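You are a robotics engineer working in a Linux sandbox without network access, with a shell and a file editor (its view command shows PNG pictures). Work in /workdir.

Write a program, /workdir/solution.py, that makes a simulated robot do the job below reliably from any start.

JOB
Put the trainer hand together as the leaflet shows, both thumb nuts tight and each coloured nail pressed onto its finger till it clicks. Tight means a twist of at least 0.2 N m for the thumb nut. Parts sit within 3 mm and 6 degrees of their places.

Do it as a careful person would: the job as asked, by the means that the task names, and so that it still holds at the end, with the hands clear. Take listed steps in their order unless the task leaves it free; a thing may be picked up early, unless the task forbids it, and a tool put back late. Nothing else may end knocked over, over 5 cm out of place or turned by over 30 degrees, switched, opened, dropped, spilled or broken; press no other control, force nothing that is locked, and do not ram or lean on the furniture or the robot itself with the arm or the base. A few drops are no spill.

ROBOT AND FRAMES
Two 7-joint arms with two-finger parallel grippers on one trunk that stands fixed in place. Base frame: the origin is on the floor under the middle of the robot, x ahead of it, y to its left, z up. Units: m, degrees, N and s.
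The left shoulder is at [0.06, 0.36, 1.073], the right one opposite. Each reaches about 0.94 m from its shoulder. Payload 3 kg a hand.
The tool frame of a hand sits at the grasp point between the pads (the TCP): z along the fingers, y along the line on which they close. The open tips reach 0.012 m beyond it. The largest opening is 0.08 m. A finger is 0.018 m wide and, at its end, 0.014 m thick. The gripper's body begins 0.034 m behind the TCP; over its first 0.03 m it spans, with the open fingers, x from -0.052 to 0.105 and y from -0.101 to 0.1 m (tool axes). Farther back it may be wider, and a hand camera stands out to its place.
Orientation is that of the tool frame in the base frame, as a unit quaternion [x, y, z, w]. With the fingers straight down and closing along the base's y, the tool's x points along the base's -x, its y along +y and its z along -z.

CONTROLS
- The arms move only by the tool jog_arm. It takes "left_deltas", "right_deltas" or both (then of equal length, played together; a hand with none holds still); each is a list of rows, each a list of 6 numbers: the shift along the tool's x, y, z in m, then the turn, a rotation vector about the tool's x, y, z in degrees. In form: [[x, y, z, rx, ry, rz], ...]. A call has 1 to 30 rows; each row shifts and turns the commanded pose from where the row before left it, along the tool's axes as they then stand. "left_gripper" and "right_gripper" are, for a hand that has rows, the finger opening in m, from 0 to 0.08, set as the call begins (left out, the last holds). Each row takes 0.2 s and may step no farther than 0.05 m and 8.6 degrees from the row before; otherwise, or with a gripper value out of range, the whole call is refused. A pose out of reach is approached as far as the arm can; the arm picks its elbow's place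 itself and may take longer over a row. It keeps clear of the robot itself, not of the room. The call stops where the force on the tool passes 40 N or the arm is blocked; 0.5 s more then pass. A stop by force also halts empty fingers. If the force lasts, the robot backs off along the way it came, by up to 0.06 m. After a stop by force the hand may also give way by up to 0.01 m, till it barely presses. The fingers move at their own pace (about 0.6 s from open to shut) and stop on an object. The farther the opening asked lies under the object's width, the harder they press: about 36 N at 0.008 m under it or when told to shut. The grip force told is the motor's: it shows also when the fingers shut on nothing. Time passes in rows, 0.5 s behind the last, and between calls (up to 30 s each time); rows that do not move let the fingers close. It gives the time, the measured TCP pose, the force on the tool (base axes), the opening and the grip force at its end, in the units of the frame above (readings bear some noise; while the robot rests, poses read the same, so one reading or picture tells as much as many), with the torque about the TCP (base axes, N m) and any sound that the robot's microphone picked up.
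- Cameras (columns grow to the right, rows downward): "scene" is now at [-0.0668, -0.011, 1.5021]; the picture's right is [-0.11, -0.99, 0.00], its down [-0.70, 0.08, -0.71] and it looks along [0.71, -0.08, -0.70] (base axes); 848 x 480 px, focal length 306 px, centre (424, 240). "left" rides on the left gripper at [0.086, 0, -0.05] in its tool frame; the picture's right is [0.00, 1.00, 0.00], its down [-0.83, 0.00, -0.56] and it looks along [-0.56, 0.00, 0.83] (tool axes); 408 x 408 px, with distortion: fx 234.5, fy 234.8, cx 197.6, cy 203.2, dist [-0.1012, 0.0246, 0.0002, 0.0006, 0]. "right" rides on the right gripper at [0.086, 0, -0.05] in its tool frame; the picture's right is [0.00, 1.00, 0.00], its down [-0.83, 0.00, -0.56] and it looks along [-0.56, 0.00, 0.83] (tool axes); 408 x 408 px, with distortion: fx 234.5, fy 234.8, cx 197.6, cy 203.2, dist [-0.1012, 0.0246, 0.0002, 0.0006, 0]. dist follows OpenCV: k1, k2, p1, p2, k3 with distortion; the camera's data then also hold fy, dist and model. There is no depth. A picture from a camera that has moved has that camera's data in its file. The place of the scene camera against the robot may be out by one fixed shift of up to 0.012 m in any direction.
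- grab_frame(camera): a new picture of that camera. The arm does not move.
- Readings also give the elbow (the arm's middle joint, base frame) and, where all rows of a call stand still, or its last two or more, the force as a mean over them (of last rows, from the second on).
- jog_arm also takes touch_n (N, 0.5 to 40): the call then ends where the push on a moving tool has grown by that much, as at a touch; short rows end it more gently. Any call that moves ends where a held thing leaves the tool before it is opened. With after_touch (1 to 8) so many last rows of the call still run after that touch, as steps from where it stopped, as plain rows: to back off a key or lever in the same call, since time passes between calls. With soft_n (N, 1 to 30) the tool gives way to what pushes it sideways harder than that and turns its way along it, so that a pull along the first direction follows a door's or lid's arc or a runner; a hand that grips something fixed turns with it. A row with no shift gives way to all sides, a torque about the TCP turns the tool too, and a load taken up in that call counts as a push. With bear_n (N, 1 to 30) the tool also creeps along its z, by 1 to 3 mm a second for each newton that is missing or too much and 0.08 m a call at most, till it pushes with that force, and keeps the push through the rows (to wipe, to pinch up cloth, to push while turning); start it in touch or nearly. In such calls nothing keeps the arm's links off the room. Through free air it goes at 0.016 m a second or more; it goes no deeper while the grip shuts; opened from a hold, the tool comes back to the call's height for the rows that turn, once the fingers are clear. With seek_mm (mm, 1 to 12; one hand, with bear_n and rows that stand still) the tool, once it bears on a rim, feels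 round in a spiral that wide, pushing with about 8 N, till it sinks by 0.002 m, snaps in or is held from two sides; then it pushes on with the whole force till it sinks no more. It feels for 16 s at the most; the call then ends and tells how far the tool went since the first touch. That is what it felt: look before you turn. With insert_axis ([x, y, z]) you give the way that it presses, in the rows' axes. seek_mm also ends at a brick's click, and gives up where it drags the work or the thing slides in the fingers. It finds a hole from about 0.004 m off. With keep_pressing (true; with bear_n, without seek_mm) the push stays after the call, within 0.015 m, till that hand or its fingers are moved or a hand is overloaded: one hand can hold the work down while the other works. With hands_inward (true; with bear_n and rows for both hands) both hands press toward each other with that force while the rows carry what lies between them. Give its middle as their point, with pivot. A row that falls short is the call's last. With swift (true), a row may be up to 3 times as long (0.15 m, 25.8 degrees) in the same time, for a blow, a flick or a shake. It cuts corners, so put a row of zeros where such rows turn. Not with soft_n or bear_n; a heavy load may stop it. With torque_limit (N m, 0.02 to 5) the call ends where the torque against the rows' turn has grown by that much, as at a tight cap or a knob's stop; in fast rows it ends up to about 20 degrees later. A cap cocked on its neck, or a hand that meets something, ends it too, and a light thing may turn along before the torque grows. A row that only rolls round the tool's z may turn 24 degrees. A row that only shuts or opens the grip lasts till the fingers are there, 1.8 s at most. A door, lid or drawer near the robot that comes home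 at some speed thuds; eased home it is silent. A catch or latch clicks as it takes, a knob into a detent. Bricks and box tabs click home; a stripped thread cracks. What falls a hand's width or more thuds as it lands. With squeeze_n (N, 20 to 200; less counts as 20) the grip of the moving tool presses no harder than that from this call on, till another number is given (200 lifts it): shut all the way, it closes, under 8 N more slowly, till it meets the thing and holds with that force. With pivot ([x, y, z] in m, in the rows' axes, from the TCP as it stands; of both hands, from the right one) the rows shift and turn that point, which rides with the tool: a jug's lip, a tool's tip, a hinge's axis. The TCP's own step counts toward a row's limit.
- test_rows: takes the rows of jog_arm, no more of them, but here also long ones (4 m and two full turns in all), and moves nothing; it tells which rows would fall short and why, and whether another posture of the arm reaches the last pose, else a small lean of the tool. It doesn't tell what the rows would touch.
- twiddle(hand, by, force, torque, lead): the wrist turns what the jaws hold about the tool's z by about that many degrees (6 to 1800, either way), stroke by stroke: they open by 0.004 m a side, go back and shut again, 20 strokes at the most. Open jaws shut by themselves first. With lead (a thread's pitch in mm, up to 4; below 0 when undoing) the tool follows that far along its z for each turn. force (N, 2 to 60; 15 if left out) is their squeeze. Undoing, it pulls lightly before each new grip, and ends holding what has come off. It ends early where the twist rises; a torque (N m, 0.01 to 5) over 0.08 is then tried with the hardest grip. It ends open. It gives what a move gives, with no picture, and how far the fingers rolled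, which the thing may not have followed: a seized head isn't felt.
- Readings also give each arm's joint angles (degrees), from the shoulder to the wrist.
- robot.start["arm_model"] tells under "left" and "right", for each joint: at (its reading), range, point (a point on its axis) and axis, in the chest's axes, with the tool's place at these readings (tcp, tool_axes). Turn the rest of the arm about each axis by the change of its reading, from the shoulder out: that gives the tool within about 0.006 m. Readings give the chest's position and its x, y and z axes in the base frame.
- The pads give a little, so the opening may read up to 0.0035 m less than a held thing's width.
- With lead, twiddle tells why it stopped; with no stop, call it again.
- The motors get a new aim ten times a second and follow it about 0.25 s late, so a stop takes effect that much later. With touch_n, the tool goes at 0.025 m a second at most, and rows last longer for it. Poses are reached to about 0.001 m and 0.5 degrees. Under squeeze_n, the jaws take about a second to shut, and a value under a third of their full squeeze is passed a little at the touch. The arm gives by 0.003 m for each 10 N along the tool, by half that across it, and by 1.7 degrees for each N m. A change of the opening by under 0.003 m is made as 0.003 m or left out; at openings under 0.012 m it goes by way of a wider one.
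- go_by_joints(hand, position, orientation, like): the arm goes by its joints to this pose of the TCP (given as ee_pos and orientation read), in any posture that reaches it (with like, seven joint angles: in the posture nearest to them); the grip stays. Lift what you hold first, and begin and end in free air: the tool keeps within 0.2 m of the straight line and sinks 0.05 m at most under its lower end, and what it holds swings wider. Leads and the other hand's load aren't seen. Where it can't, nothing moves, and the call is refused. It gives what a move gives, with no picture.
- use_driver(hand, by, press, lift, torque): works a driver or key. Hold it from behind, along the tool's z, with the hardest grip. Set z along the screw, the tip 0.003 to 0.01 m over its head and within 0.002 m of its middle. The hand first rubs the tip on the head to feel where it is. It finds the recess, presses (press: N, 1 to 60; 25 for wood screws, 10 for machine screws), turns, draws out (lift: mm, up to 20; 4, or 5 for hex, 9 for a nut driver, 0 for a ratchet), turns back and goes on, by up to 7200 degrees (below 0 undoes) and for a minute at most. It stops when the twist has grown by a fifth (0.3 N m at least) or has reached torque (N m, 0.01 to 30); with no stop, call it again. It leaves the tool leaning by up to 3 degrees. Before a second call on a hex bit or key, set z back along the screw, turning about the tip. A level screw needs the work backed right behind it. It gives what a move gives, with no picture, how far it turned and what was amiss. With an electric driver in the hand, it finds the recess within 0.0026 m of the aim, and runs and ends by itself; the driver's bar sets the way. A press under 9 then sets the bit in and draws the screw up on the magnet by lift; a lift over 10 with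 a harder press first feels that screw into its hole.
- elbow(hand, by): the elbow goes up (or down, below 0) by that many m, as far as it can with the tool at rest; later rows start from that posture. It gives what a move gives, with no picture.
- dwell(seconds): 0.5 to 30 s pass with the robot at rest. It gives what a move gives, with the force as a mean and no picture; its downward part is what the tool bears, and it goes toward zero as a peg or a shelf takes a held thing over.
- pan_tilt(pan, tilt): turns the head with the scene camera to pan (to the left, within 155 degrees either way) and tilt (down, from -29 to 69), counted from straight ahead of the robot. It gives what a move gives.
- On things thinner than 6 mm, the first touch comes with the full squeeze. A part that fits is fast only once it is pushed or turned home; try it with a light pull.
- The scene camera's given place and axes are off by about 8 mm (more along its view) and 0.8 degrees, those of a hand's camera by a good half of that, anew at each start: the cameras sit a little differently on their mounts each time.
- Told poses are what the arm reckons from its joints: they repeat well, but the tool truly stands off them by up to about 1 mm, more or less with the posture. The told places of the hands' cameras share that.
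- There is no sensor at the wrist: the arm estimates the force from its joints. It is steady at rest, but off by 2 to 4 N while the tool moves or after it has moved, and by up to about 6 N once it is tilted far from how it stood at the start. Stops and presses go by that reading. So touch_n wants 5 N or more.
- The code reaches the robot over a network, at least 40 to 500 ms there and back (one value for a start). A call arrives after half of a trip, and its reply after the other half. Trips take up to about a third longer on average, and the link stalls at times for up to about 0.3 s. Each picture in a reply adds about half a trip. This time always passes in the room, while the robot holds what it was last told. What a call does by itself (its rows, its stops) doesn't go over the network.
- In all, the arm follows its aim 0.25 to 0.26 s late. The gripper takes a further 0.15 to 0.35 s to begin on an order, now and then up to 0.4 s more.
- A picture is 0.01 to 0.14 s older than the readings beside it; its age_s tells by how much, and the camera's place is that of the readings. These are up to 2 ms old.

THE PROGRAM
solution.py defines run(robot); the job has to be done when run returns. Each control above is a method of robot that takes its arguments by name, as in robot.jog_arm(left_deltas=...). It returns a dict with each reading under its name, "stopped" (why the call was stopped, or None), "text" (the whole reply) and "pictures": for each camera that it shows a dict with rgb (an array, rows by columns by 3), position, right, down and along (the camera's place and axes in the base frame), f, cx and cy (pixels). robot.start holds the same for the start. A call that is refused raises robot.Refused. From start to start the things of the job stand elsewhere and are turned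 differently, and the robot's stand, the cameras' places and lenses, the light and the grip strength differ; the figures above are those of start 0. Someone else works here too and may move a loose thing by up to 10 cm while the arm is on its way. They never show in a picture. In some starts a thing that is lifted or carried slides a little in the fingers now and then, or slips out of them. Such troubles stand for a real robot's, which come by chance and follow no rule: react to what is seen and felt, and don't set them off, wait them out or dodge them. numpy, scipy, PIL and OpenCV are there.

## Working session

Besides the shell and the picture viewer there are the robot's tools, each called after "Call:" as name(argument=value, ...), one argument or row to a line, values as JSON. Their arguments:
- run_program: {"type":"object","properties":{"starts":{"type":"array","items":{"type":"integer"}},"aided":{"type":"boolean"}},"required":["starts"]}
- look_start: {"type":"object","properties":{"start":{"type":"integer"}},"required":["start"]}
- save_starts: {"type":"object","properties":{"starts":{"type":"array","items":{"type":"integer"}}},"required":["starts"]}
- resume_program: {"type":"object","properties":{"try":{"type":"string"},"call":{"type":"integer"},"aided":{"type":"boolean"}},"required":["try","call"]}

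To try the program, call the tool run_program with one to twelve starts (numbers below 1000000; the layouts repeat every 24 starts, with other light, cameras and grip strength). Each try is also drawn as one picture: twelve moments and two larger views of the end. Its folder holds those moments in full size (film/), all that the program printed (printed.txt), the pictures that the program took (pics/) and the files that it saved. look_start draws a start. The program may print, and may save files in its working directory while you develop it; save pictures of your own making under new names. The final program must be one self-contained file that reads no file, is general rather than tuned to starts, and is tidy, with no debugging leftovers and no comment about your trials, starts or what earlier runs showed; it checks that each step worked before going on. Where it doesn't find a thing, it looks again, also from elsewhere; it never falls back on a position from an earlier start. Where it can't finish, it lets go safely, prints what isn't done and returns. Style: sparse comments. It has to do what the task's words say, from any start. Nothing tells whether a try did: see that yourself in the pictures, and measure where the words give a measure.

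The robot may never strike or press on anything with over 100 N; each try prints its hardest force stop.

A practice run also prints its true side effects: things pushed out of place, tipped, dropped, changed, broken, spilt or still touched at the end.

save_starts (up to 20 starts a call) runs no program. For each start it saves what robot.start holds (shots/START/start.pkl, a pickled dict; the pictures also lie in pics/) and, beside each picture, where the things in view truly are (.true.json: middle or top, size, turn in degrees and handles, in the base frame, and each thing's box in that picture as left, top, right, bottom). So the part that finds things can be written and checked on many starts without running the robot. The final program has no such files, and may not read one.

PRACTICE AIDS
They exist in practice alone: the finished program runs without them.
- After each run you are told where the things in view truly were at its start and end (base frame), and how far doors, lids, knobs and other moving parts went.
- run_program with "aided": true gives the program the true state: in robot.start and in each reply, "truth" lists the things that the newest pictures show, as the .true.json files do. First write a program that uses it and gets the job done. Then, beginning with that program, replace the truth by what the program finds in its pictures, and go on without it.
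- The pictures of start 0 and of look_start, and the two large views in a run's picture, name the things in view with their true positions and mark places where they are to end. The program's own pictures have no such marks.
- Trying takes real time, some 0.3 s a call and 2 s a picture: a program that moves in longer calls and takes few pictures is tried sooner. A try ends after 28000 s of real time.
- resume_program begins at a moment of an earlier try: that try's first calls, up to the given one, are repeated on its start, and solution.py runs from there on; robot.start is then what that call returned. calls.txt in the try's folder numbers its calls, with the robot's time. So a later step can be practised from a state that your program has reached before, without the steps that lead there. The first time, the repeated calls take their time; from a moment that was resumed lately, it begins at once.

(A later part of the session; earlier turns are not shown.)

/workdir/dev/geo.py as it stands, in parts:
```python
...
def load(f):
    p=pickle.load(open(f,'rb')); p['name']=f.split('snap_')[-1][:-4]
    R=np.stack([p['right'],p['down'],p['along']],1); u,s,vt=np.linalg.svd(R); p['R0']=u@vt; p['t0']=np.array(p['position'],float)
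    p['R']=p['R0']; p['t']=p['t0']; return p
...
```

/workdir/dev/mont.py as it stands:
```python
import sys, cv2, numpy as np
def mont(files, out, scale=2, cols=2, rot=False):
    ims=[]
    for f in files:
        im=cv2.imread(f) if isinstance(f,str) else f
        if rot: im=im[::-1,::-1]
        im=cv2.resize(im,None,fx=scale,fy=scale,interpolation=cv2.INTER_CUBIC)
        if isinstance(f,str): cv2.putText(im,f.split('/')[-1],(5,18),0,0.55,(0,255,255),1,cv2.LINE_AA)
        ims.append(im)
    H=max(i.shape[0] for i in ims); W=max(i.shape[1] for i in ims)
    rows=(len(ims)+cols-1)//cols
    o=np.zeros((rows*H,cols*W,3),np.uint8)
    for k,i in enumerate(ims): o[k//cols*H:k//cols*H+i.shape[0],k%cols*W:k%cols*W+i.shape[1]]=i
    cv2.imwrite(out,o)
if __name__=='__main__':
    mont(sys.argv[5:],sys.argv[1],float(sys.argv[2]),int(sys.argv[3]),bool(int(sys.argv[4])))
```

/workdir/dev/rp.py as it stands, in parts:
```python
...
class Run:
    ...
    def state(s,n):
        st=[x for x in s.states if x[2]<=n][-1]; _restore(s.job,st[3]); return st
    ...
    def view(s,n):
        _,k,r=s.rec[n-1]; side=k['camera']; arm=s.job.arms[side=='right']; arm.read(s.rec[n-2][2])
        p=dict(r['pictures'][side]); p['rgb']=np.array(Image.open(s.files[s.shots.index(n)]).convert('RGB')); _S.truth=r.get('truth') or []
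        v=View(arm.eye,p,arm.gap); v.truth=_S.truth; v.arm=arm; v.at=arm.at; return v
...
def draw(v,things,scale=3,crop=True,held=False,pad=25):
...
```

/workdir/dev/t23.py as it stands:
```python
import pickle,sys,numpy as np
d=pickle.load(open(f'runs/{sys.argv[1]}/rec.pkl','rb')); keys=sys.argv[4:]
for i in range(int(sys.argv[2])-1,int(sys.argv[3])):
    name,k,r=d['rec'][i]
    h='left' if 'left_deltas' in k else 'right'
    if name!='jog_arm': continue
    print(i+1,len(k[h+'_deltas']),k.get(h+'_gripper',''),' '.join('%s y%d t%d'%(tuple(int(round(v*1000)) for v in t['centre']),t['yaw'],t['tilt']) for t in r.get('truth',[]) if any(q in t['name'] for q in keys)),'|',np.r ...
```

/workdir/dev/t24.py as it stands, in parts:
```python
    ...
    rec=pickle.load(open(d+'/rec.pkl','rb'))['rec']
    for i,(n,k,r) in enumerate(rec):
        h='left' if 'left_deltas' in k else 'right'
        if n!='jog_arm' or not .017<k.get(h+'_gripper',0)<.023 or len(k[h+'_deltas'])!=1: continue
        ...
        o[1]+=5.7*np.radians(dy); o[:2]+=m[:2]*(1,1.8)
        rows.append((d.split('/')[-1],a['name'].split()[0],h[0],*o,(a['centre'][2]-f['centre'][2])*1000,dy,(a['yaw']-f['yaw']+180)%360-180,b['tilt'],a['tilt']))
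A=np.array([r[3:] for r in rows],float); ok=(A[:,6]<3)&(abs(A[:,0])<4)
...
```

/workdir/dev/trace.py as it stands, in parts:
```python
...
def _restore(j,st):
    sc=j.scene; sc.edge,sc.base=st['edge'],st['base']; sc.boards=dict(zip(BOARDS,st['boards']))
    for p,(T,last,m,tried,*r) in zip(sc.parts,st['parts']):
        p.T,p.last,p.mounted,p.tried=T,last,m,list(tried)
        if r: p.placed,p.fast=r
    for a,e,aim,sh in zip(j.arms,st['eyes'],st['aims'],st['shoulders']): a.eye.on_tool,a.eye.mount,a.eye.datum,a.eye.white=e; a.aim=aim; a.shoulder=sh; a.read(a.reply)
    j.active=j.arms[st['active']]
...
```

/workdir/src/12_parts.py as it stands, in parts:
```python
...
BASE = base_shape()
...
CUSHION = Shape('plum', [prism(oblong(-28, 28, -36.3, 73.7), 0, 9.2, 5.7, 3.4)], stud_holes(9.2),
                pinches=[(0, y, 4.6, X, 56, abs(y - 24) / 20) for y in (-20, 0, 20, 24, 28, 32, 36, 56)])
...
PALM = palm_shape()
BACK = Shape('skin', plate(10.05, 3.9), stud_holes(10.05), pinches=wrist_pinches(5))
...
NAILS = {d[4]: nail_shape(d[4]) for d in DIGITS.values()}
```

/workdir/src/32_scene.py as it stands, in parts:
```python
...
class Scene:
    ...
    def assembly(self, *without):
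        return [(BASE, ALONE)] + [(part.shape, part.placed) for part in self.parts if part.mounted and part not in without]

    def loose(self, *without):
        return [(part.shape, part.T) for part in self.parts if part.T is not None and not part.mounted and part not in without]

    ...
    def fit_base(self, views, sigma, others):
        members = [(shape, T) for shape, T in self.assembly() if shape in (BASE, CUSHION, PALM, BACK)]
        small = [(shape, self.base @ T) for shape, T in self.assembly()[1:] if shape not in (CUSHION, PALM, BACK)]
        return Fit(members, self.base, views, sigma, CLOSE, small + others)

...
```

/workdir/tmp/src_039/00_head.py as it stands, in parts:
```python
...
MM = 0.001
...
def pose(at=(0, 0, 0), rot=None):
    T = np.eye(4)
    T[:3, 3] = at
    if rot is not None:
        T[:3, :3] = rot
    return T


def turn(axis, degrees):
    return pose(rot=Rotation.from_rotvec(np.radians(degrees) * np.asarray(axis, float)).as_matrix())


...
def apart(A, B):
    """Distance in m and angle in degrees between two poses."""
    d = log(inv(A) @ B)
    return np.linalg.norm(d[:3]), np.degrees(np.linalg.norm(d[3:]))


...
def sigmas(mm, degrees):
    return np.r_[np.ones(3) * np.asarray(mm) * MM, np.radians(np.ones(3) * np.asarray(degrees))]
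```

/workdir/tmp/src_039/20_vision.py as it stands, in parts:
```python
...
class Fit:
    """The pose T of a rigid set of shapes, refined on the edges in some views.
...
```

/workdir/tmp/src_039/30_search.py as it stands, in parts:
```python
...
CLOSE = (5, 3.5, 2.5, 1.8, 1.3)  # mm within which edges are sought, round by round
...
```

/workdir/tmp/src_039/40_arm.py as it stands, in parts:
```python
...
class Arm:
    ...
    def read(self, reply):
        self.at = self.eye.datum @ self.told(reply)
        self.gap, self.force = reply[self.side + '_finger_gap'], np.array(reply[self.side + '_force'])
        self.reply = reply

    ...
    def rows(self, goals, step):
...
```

View /workdir/tmp/a.png

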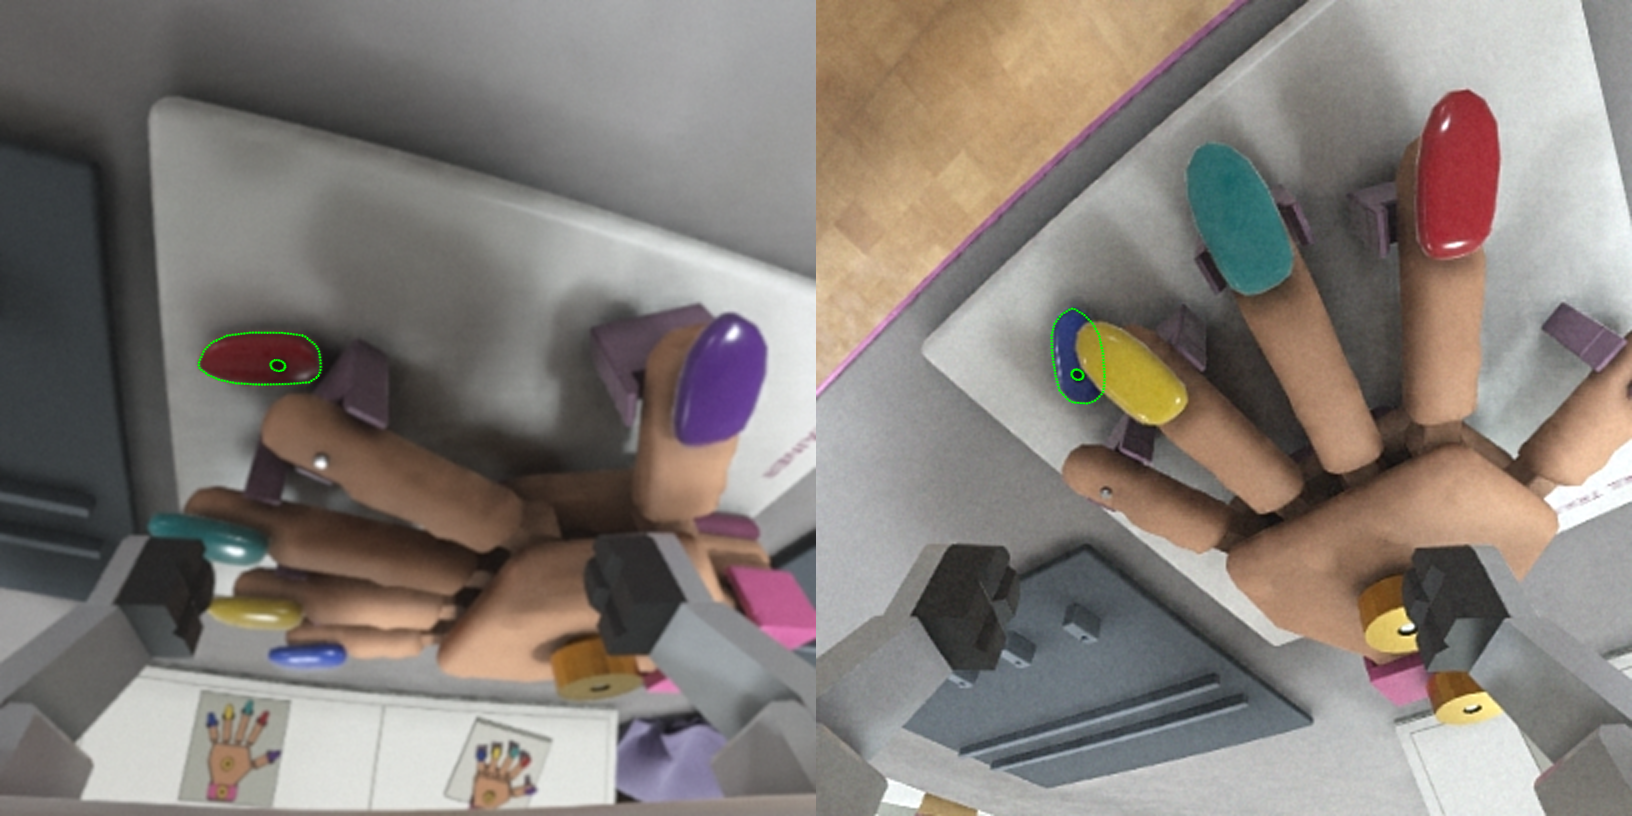

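```bash
cd /workdir && python3 - <<'E'
s=open('dev/t24.py').read()
s=s.replace("    for i,(n,k,r) in enumerate(rec):\n","    prod={int(l.split()[0]) for l in open(d+'/trace.txt') if 'poise off' in l}\n    for i,(n,k,r) in enumerate(rec):\n        if i not in prod: continue\n")
s=s.replace("d.split('/')[-1],a['name']","d.split('/')[-1]+'@%d'%i,a['name']")
open('dev/t24.py','w').write(s)
E
python3 dev/t24.py 043; grep -c "poise off" runs/043_start*/trace.txt | cut -d: -f2 | paste -sd+ | bc; python3 dev/t23.py 043_start19 1186 1198 red medium | cut -c1-200; grep -E "inspect .* nail" runs/043_start*/trace.txt | grep -v "seat(" | grep -E "False|/1[0-9][0-9]" | cut -c1-170 | head
```

```text
114 caught 109 along across fall zrel dyaw yaw0 tilt tilt0
[ 0.29 -0.06  4.39 12.38 -0.01 -0.09  0.    1.76] [0.77 0.56 0.62 0.66 2.4  0.66 0.   0.8 ]
blue 10 [ 0.13 -0.19  4.2  12.2  -0.6   0.3 ] [0.68 0.44 0.6  0.6  1.5  0.64]
purple 23 [ 0.38 -0.18  4.39 12.39 -0.26 -0.39] [1.07 0.58 0.64 0.64 2.03 0.57]
red 25 [ 0.52 -0.08  4.44 12.44 -0.36 -0.16] [0.71 0.59 0.57 0.57 2.   0.61]
teal 27 [ 0.14  0.07  4.52 12.52  0.44 -0.04] [0.63 0.57 0.5  0.5  3.05 0.69]
yellow 24 [ 0.21 -0.04  4.25 12.21  0.33  0.04] [0.58 0.49 0.72 0.87 2.44 0.61]
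l 37 [ 0.41 -0.03  4.65 12.65 -0.35 -0.05] [0.69 0.58 0.53 0.53 1.61 0.66]
r 72 [ 0.23 -0.08  4.25 12.24  0.17 -0.11] [0.8  0.55 0.62 0.68 2.7  0.66]
zrel (array([ 9., 10., 11., 12., 13., 14.]), array([ 1,  1,  5, 60, 46,  1]))
('043_start17@741', 'purple', 'l') [-2.77 -0.69  3.   10.   -1.    1.   14.    1.  ]
('043_start19@1196', 'red', 'r') [ -1.34   9.15   0.    12.   158.     0.    99.     2.  ]
('043_start23@1060', 'red', 'r') [-4.12 -0.17  5.   12.   -1.    0.   14.    0.  ]
('043_start5@1452', 'yellow', 'r') [  -6.59   -5.72    2.     12.   -131.      0.    104.      1.  ]
('043_start9@472', 'purple', 'r') [-2.54  0.79  2.   11.   -8.   -1.    5.    1.  ]
1187 4  (691, -73, 781) y-15 t0 (752, -70, 781) y13 t0 (700, -400, 763) y-87 t0 | [ 702.7 -400.6  777.1] [0.3, -0.1, -0.4] 0.0272 
1188 3  (691, -73, 781) y-15 t0 (752, -70, 781) y13 t0 (700, -400, 763) y-87 t0 | [ 702.6 -400.6  769.7] [1.5, 0.9, 0.8] 0.0272 
1189 1 0.0 (691, -73, 781) y-15 t0 (752, -70, 781) y13 t0 (700, -401, 763) y-87 t0 | [ 702.7 -400.6  769.7] [1.5, 0.8, 0.8] 0.015 
1190 4  (691, -73, 781) y-15 t0 (752, -70, 781) y13 t0 (699, -400, 777) y-87 t0 | [ 702.5 -400.4  783.9] [1.5, 2.0, 0.1] 0.015 
1191 2  (691, -73, 781) y-15 t0 (752, -70, 781) y13 t0 (700, -401, 823) y-87 t0 | [ 702.9 -400.7  829.6] [-0.1, 1.1, -3.2] 0.015 
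1192 12  (691, -73, 781) y-15 t0 (752, -70, 781) y13 t0 (699, -44, 828) y-15 t2 | [700.4 -41.6 834.7] [-0.8, 0.5, -0.9] 0.015 
1194 3  (691, -73, 781) y-15 t0 (752, -70, 781) y13 t0 (682, -110, 822) y-15 t2 | [ 683.1 -107.1  828.3] [-0.1, 0.5, -1.3] 0.015 
1196 4  (691, -73, 781) y-15 t0 (752, -70, 781) y13 t0 (682, -109, 793) y-15 t2 | [ 683.  -106.   799.6] [-0.2, 1.3, -0.6] 0.015 
1197 1 0.0212 (691, -73, 781) y-15 t0 (752, -70, 781) y13 t0 (688, -112, 793) y143 t99 | [ 682.9 -106.1  799.6] [-0.2, 1.1, -0.6] 0.021 
1198 2  (691, -73, 781) y-15 t0 (752, -70, 781) y13 t0 (689, -122, 761) y-145 t128 | [ 682.3 -106.7  824.3] [0.3, 0.7, -2.7] 0.021 
runs/043_start17/trace.txt:1330  2023  inspect red nail False score0.00 n119 area-372 true (719,-67,757)t179
runs/043_start17/trace.txt:1334  2028  inspect red nail False score0.00 n122 area-377 true (719,-67,757)t179
runs/043_start17/trace.txt:1342  2038  inspect red nail True score0.75 n152 area303 err(-0.9,-1.1,0.0) yaw179.4 tilt 179/179 at(718,-68,757) gap0.05
runs/043_start5/trace.txt:1458  2164  inspect yellow nail False score0.00 n117 area-369 true (609,-35,757)t0
runs/043_start9/trace.txt: 967  1599  inspect blue nail True score0.82 n160 area267 err(-0.5,-1.0,0.4) yaw-178.2 tilt 177/179 at(598,-22,757) gap0.15
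runs/043_start9/trace.txt: 973  1605  inspect blue nail True score0.81 n160 area266 err(-0.6,-1.2,0.5) yaw-178.1 tilt 176/179 at(598,-22,758) gap0.15
runs/043_start9/trace.txt:1740  2496  inspect blue nail True score0.73 n133 area123 err(0.1,-0.2,-0.1) yaw-179.0 tilt 177/179 at(599,-21,757) gap0.12bash: bc: command not found
```

```bash
cd /workdir && grep -H " miss " runs/043_start*/drops.txt | sed 's/runs.043_start//; s/.drops.txt:/ /; s/ miss mode//; s/ pull.*//' ; awk '$1>=1436 && $1<=1453' runs/043_start5/trace.txt | cut -c1-170;  python3 dev/t23.py 043_start5 1444 1454 yellow medium | cut -c1-200; grep -h "pick .* nail" runs/043_start*/trace.txt runs/039_start*/trace.txt | sed -E 's/.*(G\([^)]*\)).*/\1/' | sort | uniq -c | sort -rn | head -8
```

```text
12 purple 4.5,4.5,10.3,3.5 off 0.95 -0.54 4.70 609 p 4.6 -0.6 0.6 tilt 14 dyaw 0
12 purple 6.0,4.5,10.3,6.0 off 1.16 -0.45 6.30 740 p 5.5 -1.3 0.6 tilt 14 dyaw 2
12 teal 6.0,4.5,12.0,3.5 off -0.04 0.93 5.50 1227 p -1.0 -0.1 2.6 tilt 4 dyaw -14
12 yellow 4.5,4.5,10.3,6.0 off 1.22 -0.21 4.19 1779 p 4.2 -0.6 0.6 tilt 14 dyaw -2
14 teal 3.5,2.0,10.3,6.0 off 0.17 -0.89 3.70 804 p -0.5 1.6 5.6 tilt 0 dyaw 0
14 teal 4.5,2.0,10.3,3.5 off 1.36 -0.40 4.50 842 p 2.8 0.1 0.6 tilt 14 dyaw 1
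14 yellow 3.5,4.5,12.0,3.5 off 0.50 -0.06 3.70 1384 p 3.1 -1.8 0.6 tilt 14 dyaw -5
17 purple 3.5,2.0,10.3,3.5 off 1.07 0.50 3.20 630 p 2.8 2.7 0.6 tilt 14 dyaw 0
17 red 4.5,4.5,10.3,6.0 off 0.57 -0.58 4.20 1323 p -1.5 -5.2 1.6 tilt 23 dyaw 0
22 purple 6.0,2.0,10.3,6.0 off -0.60 -1.03 5.90 594 p -1.3 -2.2 2.6 tilt 12 dyaw 3
22 teal 4.5,4.5,10.3,3.5 off 1.42 -0.64 4.51 889 p 3.6 -0.4 0.6 tilt 14 dyaw 1
22 yellow 6.0,2.0,10.3,3.5 off 1.34 0.80 6.10 1491 p 3.1 1.4 0.6 tilt 14 dyaw 5
23 teal 6.0,4.5,12.0,6.0 off 0.69 -0.41 5.60 814 p 3.3 -4.3 0.6 tilt 14 dyaw -1
23 yellow 4.5,2.0,12.0,6.0 off 0.68 -0.16 4.20 1367 p 2.2 0.3 2.6 tilt 5 dyaw 0
3 yellow 4.5,4.5,10.3,6.0 off 0.88 -0.03 4.40 1683 p 3.9 0.2 0.6 tilt 14 dyaw 0
5 blue 3.5,4.5,10.3,3.5 off 0.25 -0.56 3.60 854 p -0.2 -0.1 2.6 tilt 2 dyaw 2
5 teal 3.5,4.5,10.3,6.0 off -0.18 1.03 3.60 1027 p -0.6 3.5 5.6 tilt 0 dyaw 1
5 red 4.5,2.0,10.3,3.5 off 1.14 0.61 4.50 1369 p 1.1 1.6 2.6 tilt 8 dyaw 1
7 purple 3.5,2.0,10.3,6.0 off 0.39 -0.65 3.60 628 p 2.9 -4.2 0.6 tilt 14 dyaw 3
7 teal 3.5,2.0,10.3,6.0 off 1.55 0.38 2.90 866 p 2.0 -0.5 2.6 tilt 5 dyaw 2
7 teal 4.5,2.0,12.0,6.0 off -0.08 -0.40 4.50 881 p 2.0 -0.4 2.6 tilt 5 dyaw 0
7 teal 6.0,4.5,12.0,3.5 off 0.96 0.28 6.30 895 p 4.0 0.2 0.6 tilt 14 dyaw 0
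9 blue 4.5,4.5,12.0,6.0 off -0.69 0.15 4.70 872 p -2.0 -2.5 2.6 tilt 13 dyaw 2
1439  2144    grasp look score0.96 n145 corr(0.2,0.1,0.0)
1442  2148    grasp gap15.1 F(-1,-1,0)
1443  2150   place lift6.3 lean0 play6 c0.8
1448  2155     look_in_hand score0.45/0.52/0.50 n25 moved(0.1,0.2,-0.2)(0.0,-0.4,0.2) err(0.2,-0.6,0.0) yaw0.4 tilt 0/1
1448  2155     track_host True v2 score0.68 n261 d(-0.4,-0.5,-0.5)-1.3 err(0.2,0.1,-0.3) yaw-0.3 tilt 0/0
1452  2159    poise off(-0.4,-0.3,-0.5) miss(0.2,-0.8)
1444 2  (666, -15, 781) y-66 t0 (649, 43, 781) y-93 t0 (712, -268, 837) y-89 t0 | [ 714.8 -267.6  843.1] [0.5, 0.7, -1.8] 0.0151 
1445 10  (666, -15, 781) y-66 t0 (649, 43, 781) y-93 t0 (702, 5, 838) y-65 t1 | [704.6   5.7 843.7] [-0.3, 2.1, -0.4] 0.0151 
1447 3  (666, -15, 781) y-66 t0 (649, 43, 781) y-93 t0 (632, -30, 822) y-65 t1 | [634.7 -29.2 828. ] [-0.7, 1.5, 0.5] 0.0151 
1449 4  (666, -15, 781) y-66 t0 (649, 43, 781) y-93 t0 (632, -30, 793) y-66 t1 | [634.8 -28.7 798.8] [0.9, 2.1, 1.6] 0.0151 
1450 1  (666, -15, 781) y-66 t0 (649, 43, 781) y-93 t0 (632, -30, 793) y-66 t1 | [634.6 -28.6 798.9] [0.9, 2.1, 1.7] 0.0151 
1451 1  (666, -15, 781) y-66 t0 (649, 43, 781) y-93 t0 (632, -30, 793) y-66 t1 | [634.6 -28.6 798.9] [0.9, 2.1, 1.6] 0.0151 
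1452 1  (666, -15, 781) y-66 t0 (649, 43, 781) y-93 t0 (632, -30, 793) y-66 t1 | [634.6 -28.6 798.9] [0.9, 2.1, 1.6] 0.0151 
1453 1 0.0212 (666, -15, 781) y-66 t0 (649, 43, 781) y-93 t0 (623, -26, 791) y163 t104 | [634.7 -28.7 798.9] [0.9, 2.1, 1.7] 0.0211 
1454 2  (666, -15, 781) y-66 t0 (649, 43, 781) y-93 t0 (609, -35, 757) y-31 t0 | [635.  -27.8 824.2] [-0.3, 1.9, -1.6] 0.0211 
     72 G(2,0,9)
     51 G(2,0,12)
     34 G(2,0,10)
     18 G(2,0,7)
     16 G(2,0,13)
      4 G(2,0,14)
      1 G(2,1,9)
      1 G(12,0,13)
```

```bash
cd /workdir && for f in runs/043_start*/trace.txt runs/039_start*/trace.txt runs/026_start*/trace.txt; do awk -v f=${f:5:11} '/ pick /&&/ G\(/{p=$0} /bring !! Trouble the part slipped/{sub(/ lean.*/,"",p); gsub(/ +/," ",p); print f,p,"->",$1,$2}' $f; done; grep -B6 "fell short" runs/043_start5/trace.txt | head -9 | cut -c1-170;  grep -B6 "fell short" runs/043_start9/trace.txt | head -9| cut -c1-170; grep -B9 -A3 "pick !! Trouble the rear nut is caught" runs/043_start17/trace.txt | cut -c1-170
```

```text
043_start12  142 267 pick little finger r G(31,0,16) -> 151 281
043_start12  259 455 pick index finger r G(61,0,17) -> 268 473
043_start12  399 668 pick front nut l G(0,0,16) -> 407 683
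043_start14  67 121 pick cushion l G(0,30,13) -> 75 132
043_start14  258 395 pick ring finger r G(32,0,22) -> 267 405
043_start17  108 201 pick thumb r G(32,-6,16) -> 120 220
043_start3/  303 512 pick ring finger r G(32,-7,17) -> 314 543
043_start3/  366 614 pick middle finger r G(63,10,7) -> 377 632
043_start9/  204 330 pick index finger r G(68,0,16) -> 213 342
039_start10  515 1254 pick red nail r G(2,0,9) -> 525 1272
026_start48  614 1516 pick blue nail r G(2,0,12) -> 622 1530
026_start55  200 298 pick ring finger r G(32,0,22) -> 208 312
026_start55  899 1872 pick yellow nail r G(2,0,12) -> 907 1881
026_start62  437 1039 pick purple nail r G(2,0,13) -> 445 1054
026_start65  61 123 pick cushion l G(0,24,16) -> 69 134
026_start65  133 229 pick thumb r G(18,-7,17) -> 142 243
026_start65  151 253 pick thumb r G(32,0,-3) -> 167 294
026_start67  549 868 pick cuff l G(0,-0,5) -> 556 878
026_start67  592 947 pick cuff l G(0,0,19) -> 600 959
026_start68  374 540 pick front nut l G(0,0,16) -> 382 552
026_start68  424 780 pick rear nut l G(-1,2,17) -> 432 792
1142  1814    poise off(0.3,0.1,-0.0) miss(-0.9,-0.4)
1148  1819   track_base True score0.60 n617 err(0.5,-0.3,0.0) yaw0.2 tilt 0/0
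1148  1819   track_host True v2 score0.57 n195 d(0.3,0.1,0.0)-0.1 err(-0.2,-0.4,-0.1) yaw0.3 tilt 0/0
1148  1819  inspect teal nail True err(0.9,-0.8,-0.4) yaw-0.1 tilt 2/0 seat(1.2,1.5,1.9,1.7) rel(-1.2,-0.2,1.5)(-1.3,1.4,1.6) TRUE(-0.1,-0.5,1.6) y2 t0
1157  1835   ~ jog_arm {} None HEARD snap F (-7,6,22) z63.0 gap0.0 []
1158  1837  press_home True
1159  1839  inspect !! Trouble the left arm did not get there: it fell short
1463  2172    poise off(0.4,0.2,0.1) miss(-1.0,-0.8)
1469  2178   track_base True score0.48 n527 err(0.8,1.1,0.0) yaw0.5 tilt 0/0
1469  2178   track_host True v2 score0.78 n153 d(1.2,0.1,0.7)-0.1 err(-0.7,1.0,0.3) yaw-0.2 tilt 0/0
1469  2178  inspect red nail True err(0.1,0.1,0.5) yaw0.4 tilt 2/0 seat(1.3,2.0,2.2,4.1) rel(-1.3,0.0,2.0)(1.0,1.9,-2.4) TRUE(-0.1,-0.6,1.6) y-3 t0
1478  2194   ~ jog_arm {} None HEARD snap F (-8,-4,18) z62.3 gap0.0 []
1479  2196  press_home True
1480  2198  inspect !! Trouble the right arm did not get there: it fell short
 444   959   ~ twiddle {'by': 1800.0} None  F (-0,-1,-3) z83.0 gap37.4 [900.0]
 445  1000   ~ twiddle {'by': 1800.0} the twist at the wrist rose to the torque asked for  F (-1,-0,-1) z83.0 gap37.2 [184.0]
 447  1002  tighten True
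 451  1006   track_base True score0.38 n652 err(-1.6,-1.7,0.0) yaw1.1 tilt 0/0
 451  1006  inspect rear nut True score0.63 n220 area274 err(-0.4,0.6,1.2) yaw0.0 tilt 2/0 seat(3.6,2.3,1.9,14.1)
 451  1006   pick rear nut l G(0,0,16) lean2/0 open12 room5.4 c0.2
 453  1011    grasp look score0.55 n107 corr(1.1,1.4,0.0)
 456  1015    grasp gap24.8 F(-4,-0,2)
 457  1017    ~ jog_arm {'touch_n': 15} row 4 (left hand): touch  F (-0,0,-0) z77.3 gap24.8 []
 459  1019   pick !! Trouble the rear nut is caught
 459  1019  bring !! Trouble the rear nut is caught
 459  1019  recover 
 464  1024   track_base True score0.34 n680 err(-1.0,-2.0,0.0) yaw0.8 tilt 0/0
```

```bash
cd /workdir && cat > dev/t30.py <<'E'
exec(open('/workdir/dev/rp.py').read())
out=[]
for d in sorted(glob.glob('runs/043_start*')):
    D=pickle.load(open(d+'/rec.pkl','rb')); rec=D['rec']
    for l in open(d+'/trace.txt'):
        if 'press_home' in l:
            n=int(l.split()[0]); st=[s for s in D['states'] if s[2]==n]
            if st: s=st[0][3]; a=s['active']; side=('left','right')[a]; out.append(round((rec[n-1][2][side+'_ee_pos'][2]+s['eyes'][a][2][2,3]-s['aims'][a][2,3])*1000,1))
print(sorted(map(float,out)))
R=Run('043_start5')
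for n in range(1151,1160): k,r=R.rec[n-1][1:]; print(n,np.sum(k['left_deltas'],0)[:3].round(4),r['left_ee_pos'],r['left_force'],r['stopped'])
R=Run('043_start17'); st=[s for s in R.states if s[2]==451][0]; _restore(R.job,st[3]); sc=R.job.scene
cv2.imwrite('tmp/a.png',np.hstack([draw(R.view(n),[(s,sc.base@T) for s,T in sc.assembly() if s in (BASE,CUSHION,PALM,BACK)],2,False) for n in (449,451)]))
E
python3 dev/t30.py; grep "track_base" runs/043_start17/trace.txt | awk '{printf "%s:%s%s ",$1,substr($5,6),$7}' | cut -c1-900
```

```text
[-1.2, -1.2, -1.1, -1.0, -1.0, -0.9, -0.8, -0.7, -0.6, -0.6, -0.6, -0.5, -0.5, -0.5, -0.5, -0.5, -0.4, -0.4, -0.4, -0.4, -0.4, -0.4, -0.4, -0.3, -0.3, -0.3, -0.3, -0.3, -0.2, -0.2, -0.2, -0.1, -0.1, -0.1, -0.1, -0.1, -0.1, -0.1, -0.0, -0.0, -0.0, -0.0, 0.1, 0.1, 0.1, 0.2, 0.2, 0.2, 0.3, 0.3, 0.3, 0.3, 0.3, 0.4, 0.4, 0.7, 10.2, 10.6]
1151 [-0.0001  0.      0.009 ] [0.6077, 0.0041, 0.807] [0.1, 0.5, -0.2] None
1152 [0.     0.     0.0025] [0.6078, 0.004, 0.8047] [-0.2, 0.6, 0.0] None
1153 [0.     0.     0.0025] [0.6082, 0.0037, 0.8044] [-1.4, 1.4, 5.3] None
1154 [0.     0.     0.0025] [0.6083, 0.0034, 0.8042] [-1.3, 2.0, 8.7] None
1155 [0.     0.     0.0025] [0.6085, 0.0033, 0.804] [-2.4, 2.1, 12.7] None
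1156 [0.     0.     0.0025] [0.6087, 0.0033, 0.8038] [-4.0, 3.1, 18.0] None
1157 [0.     0.     0.0025] [0.6083, 0.0033, 0.803] [-7.1, 5.6, 22.3] None
1158 [ 0.     0.    -0.037] [0.6081, 0.0039, 0.8394] [-0.8, 1.5, -0.6] None
1159 [-0.009   0.0416 -0.0193] [0.6495, 0.0181, 0.8593] [-0.7, 1.0, -0.5] None
45:0.79err(-1.5,-1.7,0.0) 57:0.80err(-1.2,-1.5,0.0) 80:0.76err(-0.5,-0.1,0.0) 103:0.69err(-0.5,-0.2,0.0) 158:0.80err(-0.2,-1.8,0.0) 179:0.79err(-0.3,-1.8,0.0) 204:0.79err(-0.3,-1.9,0.0) 229:0.70err(0.3,-2.1,0.0) 255:0.57err(-0.5,-1.9,0.0) 282:0.50err(0.9,-2.5,0.0) 303:0.44err(1.1,-2.7,0.0) 307:0.37err(0.7,-1.8,0.0) 311:0.47err(1.3,-2.6,0.0) 315:0.37err(-0.0,-3.4,0.0) 319:0.41err(-0.7,-1.9,0.0) 323:0.44err(1.2,-2.6,0.0) 349:0.30err(1.2,-2.6,0.0) 353:0.40err(-1.2,-2.1,0.0) 379:0.38err(-1.4,-2.3,0.0) 404:0.32err(-0.7,-2.1,0.0) 415:0.33err(-0.9,-2.0,0.0) 440:0.37err(-1.5,-1.7,0.0) 451:0.38err(-1.6,-1.7,0.0) 464:0.34err(-1.0,-2.0,0.0) 473:0.40err(-0.8,-1.6,0.0) 482:0.44err(-0.1,-1.9,0.0) 503:0.53err(-0.8,-1.1,0.0) 507:0.55err(-0.9,-0.7,0.0) 635:0.42err(-1.0,-0.7,0.0) 656:0.42err(-0.7,-1.5,0.0) 717:0.42err(-0.7,-1.2,0.0) 723:0.39err(-1.3,-2.1,0.0) 747:0.39err(-1.4,-1.2,0.0) 752:0.37err(-0.7,-1
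```

View /workdir/tmp/a.png

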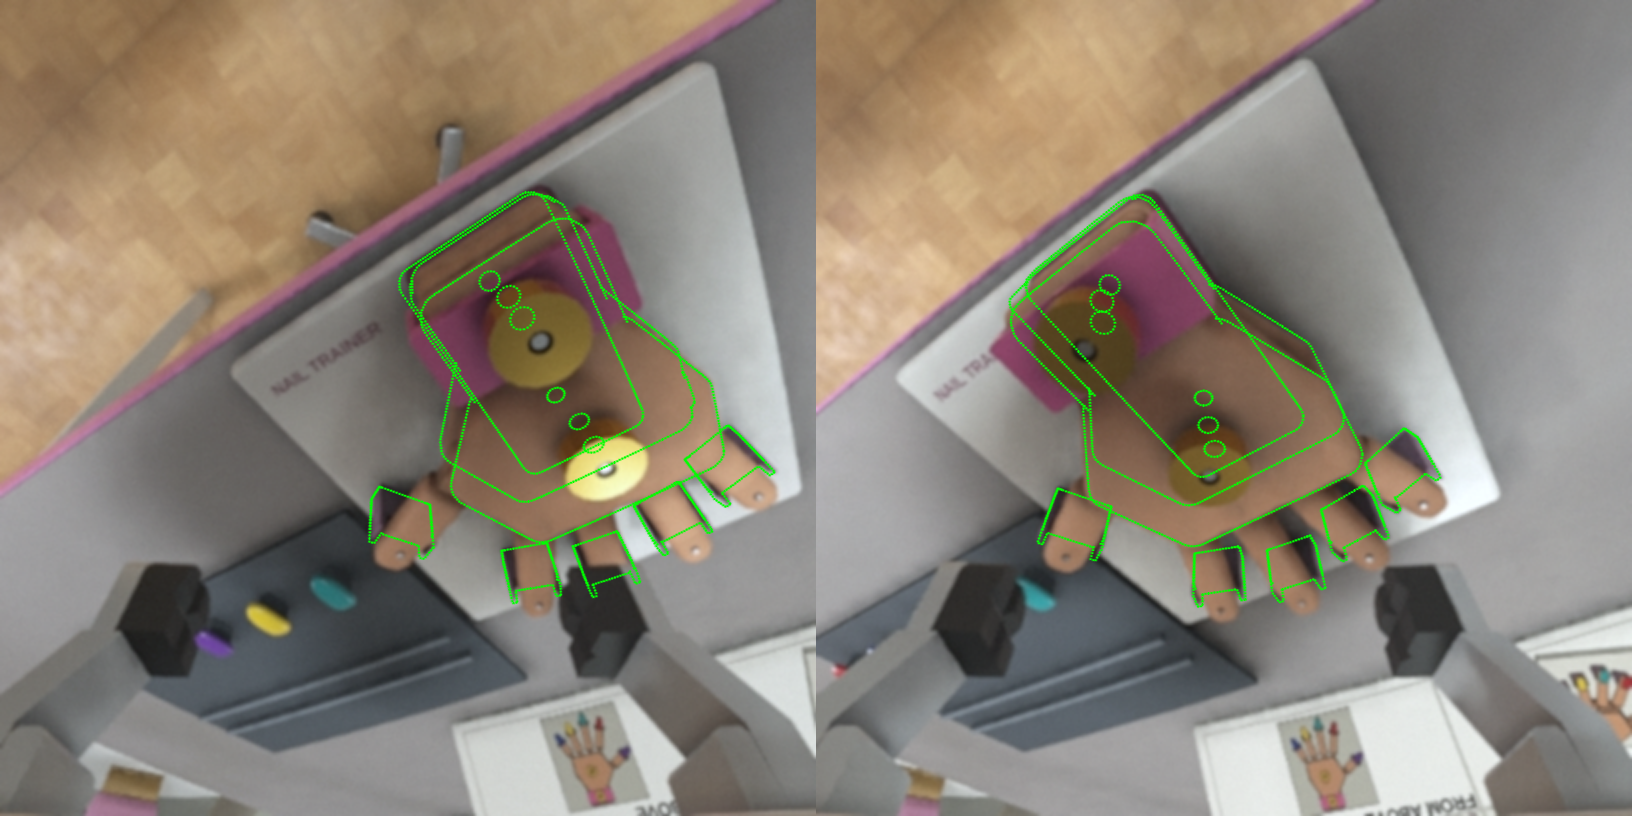

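```bash
cd /workdir && cat src/30_search.py | sed -n 1,110p; cat > dev/t31.py <<'E'
exec(open('/workdir/dev/rp.py').read())
rng=np.random.default_rng(0); rows=[]
def fit_all(sc,views,sigma):
    return Fit([(s,T) for s,T in sc.assembly() if s not in NAILS.values()],sc.base,views,sigma,CLOSE,[(s,sc.base@T) for s,T in sc.assembly() if s in NAILS.values()]+sc.loose())
for d in sorted(sum([glob.glob(f'/workdir/runs/{a}_start*') for a in sys.argv[1:]],[])):
    R=Run(d.split('/')[-1]); j=R.job; sc=j.scene
    ev=sorted((float(l.split('score')[1][:4]),int(l.split()[0])) for l in open(d+'/trace.txt') if 'track_base' in l and 'score' in l)
    for s,n in ev[:2]+[ev[len(ev)//3]]:
        sts=[x for x in R.states if x[2]>=n]
        if not sts: continue
        _restore(j,sts[0][3]); base=sc.base; R.state(n-1); sc.base=base
        views=[R.view(k) for k in [k for k in R.shots if k<=n][-2:]]; sg=sigmas((4,4,.2),(.03,.03,2)); r=[]
        for f in (lambda:sc.fit_base(views,sg,sc.loose()),lambda:fit_all(sc,views,sg)):
            sc.base=base; t=time.time(); g=f(); t=time.time()-t; w=[]; rr=np.random.default_rng(n)
            for dist in (8,12,25):
                sc.base=pose(dist*MM*turn(Z,rr.uniform(0,360))[:3,0])@base; h=f(); w.append(h.score if apart(h.T,g.T)[0]>.002 else 0)
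            r+=[g.score,max(w),t]
        rows.append(r)
    print(d.split('/')[-1],np.round(rows[-3:],2)[:,[0,1,3,4]].tolist())
A=np.array(rows); print(A.min(0).round(2),A.mean(0).round(2),A.max(0).round(2))
E
python3 dev/t31.py 043
```

```text
# ---------------------------------------------------------------- finding things

CELL = 2 * MM
XS, YS = np.arange(0.46, 0.98, CELL), np.arange(-0.68, 0.68, CELL)
ALONE = np.eye(4)
CLOSE = (5, 3.5, 2.5, 1.8, 1.3)  # mm within which edges are sought, round by round


def white_of(view):
    """The colour cast, taken from the commonest colour on the table top."""
    image, seen = view.plan(view.raw.astype(np.float32), np.arange(0.6, 0.9, 0.004), np.arange(-0.3, 0.3, 0.004), TABLE)
    q = np.log(image[seen] + 5)
    q -= q[:, 1:2]
    mode = np.median(q, 0)
    for radius in (0.15, 0.08, 0.05, 0.04):
        mode = np.median(q[np.linalg.norm(q - mode, axis=1) < radius], 0)
    return np.exp(mode).astype(np.float32)


def front_edge(views):
    """The table's near edge as a line x = a * y + b: where the grey top gives way to the floor."""
    points = []
    for view in views:
        image, seen = view.plan(view.rgb, XS, YS, TABLE)
        q = np.log(cv2.blur(image, (5, 1)) + 5)
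        beyond = seen & (np.hypot(q[..., 0] - q[..., 1], q[..., 2] - q[..., 1]) > 0.22)
        top = ndimage.minimum_filter1d(seen & ~beyond, 9, 0, origin=-4)
        rows, columns = np.nonzero(beyond[:-1] & top[1:] & (XS[:-1, None] < 0.66))
        points.append(np.c_[XS[rows + 1], YS[columns]])
    x, y = np.vstack(points).T
    lines = [(a, b) for a in np.arange(-0.16, 0.161, 0.01) for b in np.arange(0.47, 0.66, 0.002)]
    a, b = max(lines, key=lambda line: (np.abs(line[0] * y + line[1] - x) < 0.003).sum())
    near = np.abs(a * y + b - x) < 0.005
    return np.polyfit(y[near], x[near], 1) if near.sum() > 60 else None


def signs(view, colour, known):
    """1 where the view shows the colour, -1 where it doesn't, 0 where known things of such a colour are."""
    taken = view.cover([(shape.pieces, T) for shape, T in known if look_alike(shape.colour, colour)])
    return (2 * view.shows(colour) - 1) * (1 - cv2.dilate(taken, np.ones((3, 3), np.uint8))) * view.open


def stamp(things, size):
    image = np.zeros((2 * size + 1, 2 * size + 1), np.uint8)
    for shape, T in things:
        for solid in shape.pieces:
            ring = np.round((put(T, solid.corners)[:, 1::-1] / CELL + size) * 8).astype(np.int32)
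            cv2.fillConvexPoly(image, cv2.convexHull(ring), 1, shift=3)
    return image


def hunt(members, views, heights, known, count, where, yaws=range(0, 360, 10), margin=4):
    """The likeliest level poses for a set of shapes, matched on plan views at some heights of its origin."""
    middle = members[0][0].centre * (1, 1, 0)
    size = int(max(np.abs(put(T, s.points) - middle).max() for s, T in members) * 1.42 / CELL) + margin + 1
    scores = np.zeros((len(heights), len(yaws), len(XS), len(YS)), np.float32)
    colours = {shape.colour for shape, _ in members}
    for colour in colours:
        alike = [(shape, T) for shape, T in members if shape.colour == colour]
        level = np.mean([put(T, shape.centre)[2] for shape, T in alike])
        maps, kernels = [signs(view, colour, known) for view in views], []
        for yaw in yaws:
            inside = stamp([(shape, turn(Z, yaw) @ pose(-middle) @ T) for shape, T in alike], size)
            ring = cv2.dilate(inside, np.ones((2 * margin + 1,) * 2, np.uint8)) - cv2.dilate(inside, np.ones((3, 3), np.uint8))
            kernels.append((inside / inside.sum() - 0.6 * ring / ring.sum()).astype(np.float32))
        for k, z in enumerate(heights):
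            plans = [view.plan(image, XS, YS, z + level) for view, image in zip(views, maps)]
            shown = sum((1 + image) * seen for image, seen in plans) / np.maximum(2 * sum(seen for _, seen in plans), 2)
            for j, kernel in enumerate(kernels):
                scores[k, j] += cv2.filter2D(shown.astype(np.float32), -1, kernel) / len(colours)
    scores *= where
    found = []
    for _ in range(count):
        k, j, row, column = np.unravel_index(scores.argmax(), scores.shape)
        if scores[k, j, row, column] < 0.08:
            break
        found.append(pose((XS[row], YS[column], heights[k])) @ turn(Z, yaws[j]) @ pose(-middle))
        similar = np.abs(wrap(2.0 * (np.array(yaws) - yaws[j]))) < 70
        scores[:, similar, max(row - 9, 0):row + 10, max(column - 9, 0):column + 10] = 0
    return found


def level_sigmas(T, mm, degrees, tilt):
    return sigmas(mm, tilt + (degrees - tilt) * np.abs(T[2, :3]))


def judge(shape, T, views, others, reaches):
    """A fit with a merit by which rival shapes and poses can be compared; area is the colour it explains, in mm2."""
    fit = Fit([(shape, ALONE)], T, views, level_sigmas(T, 10, 20, 12), reaches, others)
    fit.area = 0
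    for view in views:
        pixel = put(inv(view.camera) @ fit.T, shape.centre)[2] / view.focal[0] / MM
        fit.area += (signs(view, shape.colour, others) * view.cover([(shape.pieces, fit.T)])).sum() * pixel ** 2 / len(views)
    fit.merit = fit.score + 0.2 * fit.holes + 0.3 * np.log(max(fit.area, 1) / 100) + 0.04 * (fit.T[2, 2] > 0.7)
    return fit


def examine(shape, centre, yaw, views, others, reaches):
    """The best fit of a part near a place, over the ways in which it can lie."""
    poses = [pose(centre) @ turn(Z, yaw + flip) @ turn(X, rest) @ pose(-shape.centre)
             for rest in shape.rests for flip in ((0, 90, 180, 270) if shape is NUT else (0, 180))
             if not (flip and len(shape.spins) > 1 and rest % 180 == 0)]
    return max((judge(shape, T, views, others, reaches) for T in poses), key=lambda fit: fit.merit)


def nearest_views(views, point, count=3):
    views = [view for view in views if view.sees(point[None])[0]]
    return sorted(views, key=lambda view: np.linalg.norm(view.camera[:3, 3] - point))[:count]
043_start0 [[0.51, 0.09, 0.51, 0.03], [0.51, 0.05, 0.58, 0.01], [0.57, 0.01, 0.58, 0.05]]
043_start12 [[0.48, 0.03, 0.7, 0.26], [0.51, 0.09, 0.6, 0.05], [0.59, 0.13, 0.54, 0.04]]
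043_start14 [[0.41, 0.07, 0.47, 0.06], [0.44, 0.04, 0.48, 0.06], [0.52, 0.05, 0.57, 0.06]]
043_start17 [[0.3, 0.03, 0.54, 0.05], [0.32, 0.35, 0.51, 0.02], [0.41, 0.08, 0.53, 0.15]]
043_start19 [[0.55, 0.05, 0.62, 0.38], [0.56, 0.04, 0.62, 0.04], [0.61, 0.01, 0.67, 0.08]]
043_start22 [[0.51, 0.11, 0.57, 0.13], [0.53, 0.05, 0.51, 0.05], [0.6, 0.21, 0.65, 0.02]]
043_start23 [[0.44, 0.04, 0.59, 0.04], [0.45, 0.06, 0.49, 0.03], [0.56, 0.05, 0.6, 0.06]]
043_start3 [[0.4, 0.15, 0.67, 0.15], [0.39, 0.06, 0.54, 0.07], [0.52, 0.02, 0.52, 0.06]]
043_start5 [[0.52, 0.02, 0.52, 0.06], [0.48, 0.05, 0.62, 0.15], [0.58, 0.09, 0.56, 0.13]]
043_start7 [[0.48, 0.13, 0.69, 0.07], [0.49, 0.12, 0.46, 0.1], [0.58, 0.05, 0.7, 0.09]]
043_start8 [[0.48, 0.13, 0.53, 0.02], [0.49, 0.16, 0.59, 0.16], [0.56, 0.03, 0.69, 0.05]]
043_start9 [[0.48, 0.08, 0.55, 0.06], [0.48, 0.04, 0.57, 0.02], [0.55, 0.03, 0.6, 0.09]]
[0.3  0.01 0.13 0.46 0.01 0.27] [0.5  0.08 0.18 0.58 0.08 0.4 ] [0.61 0.35 0.29 0.7  0.38 0.49]
```

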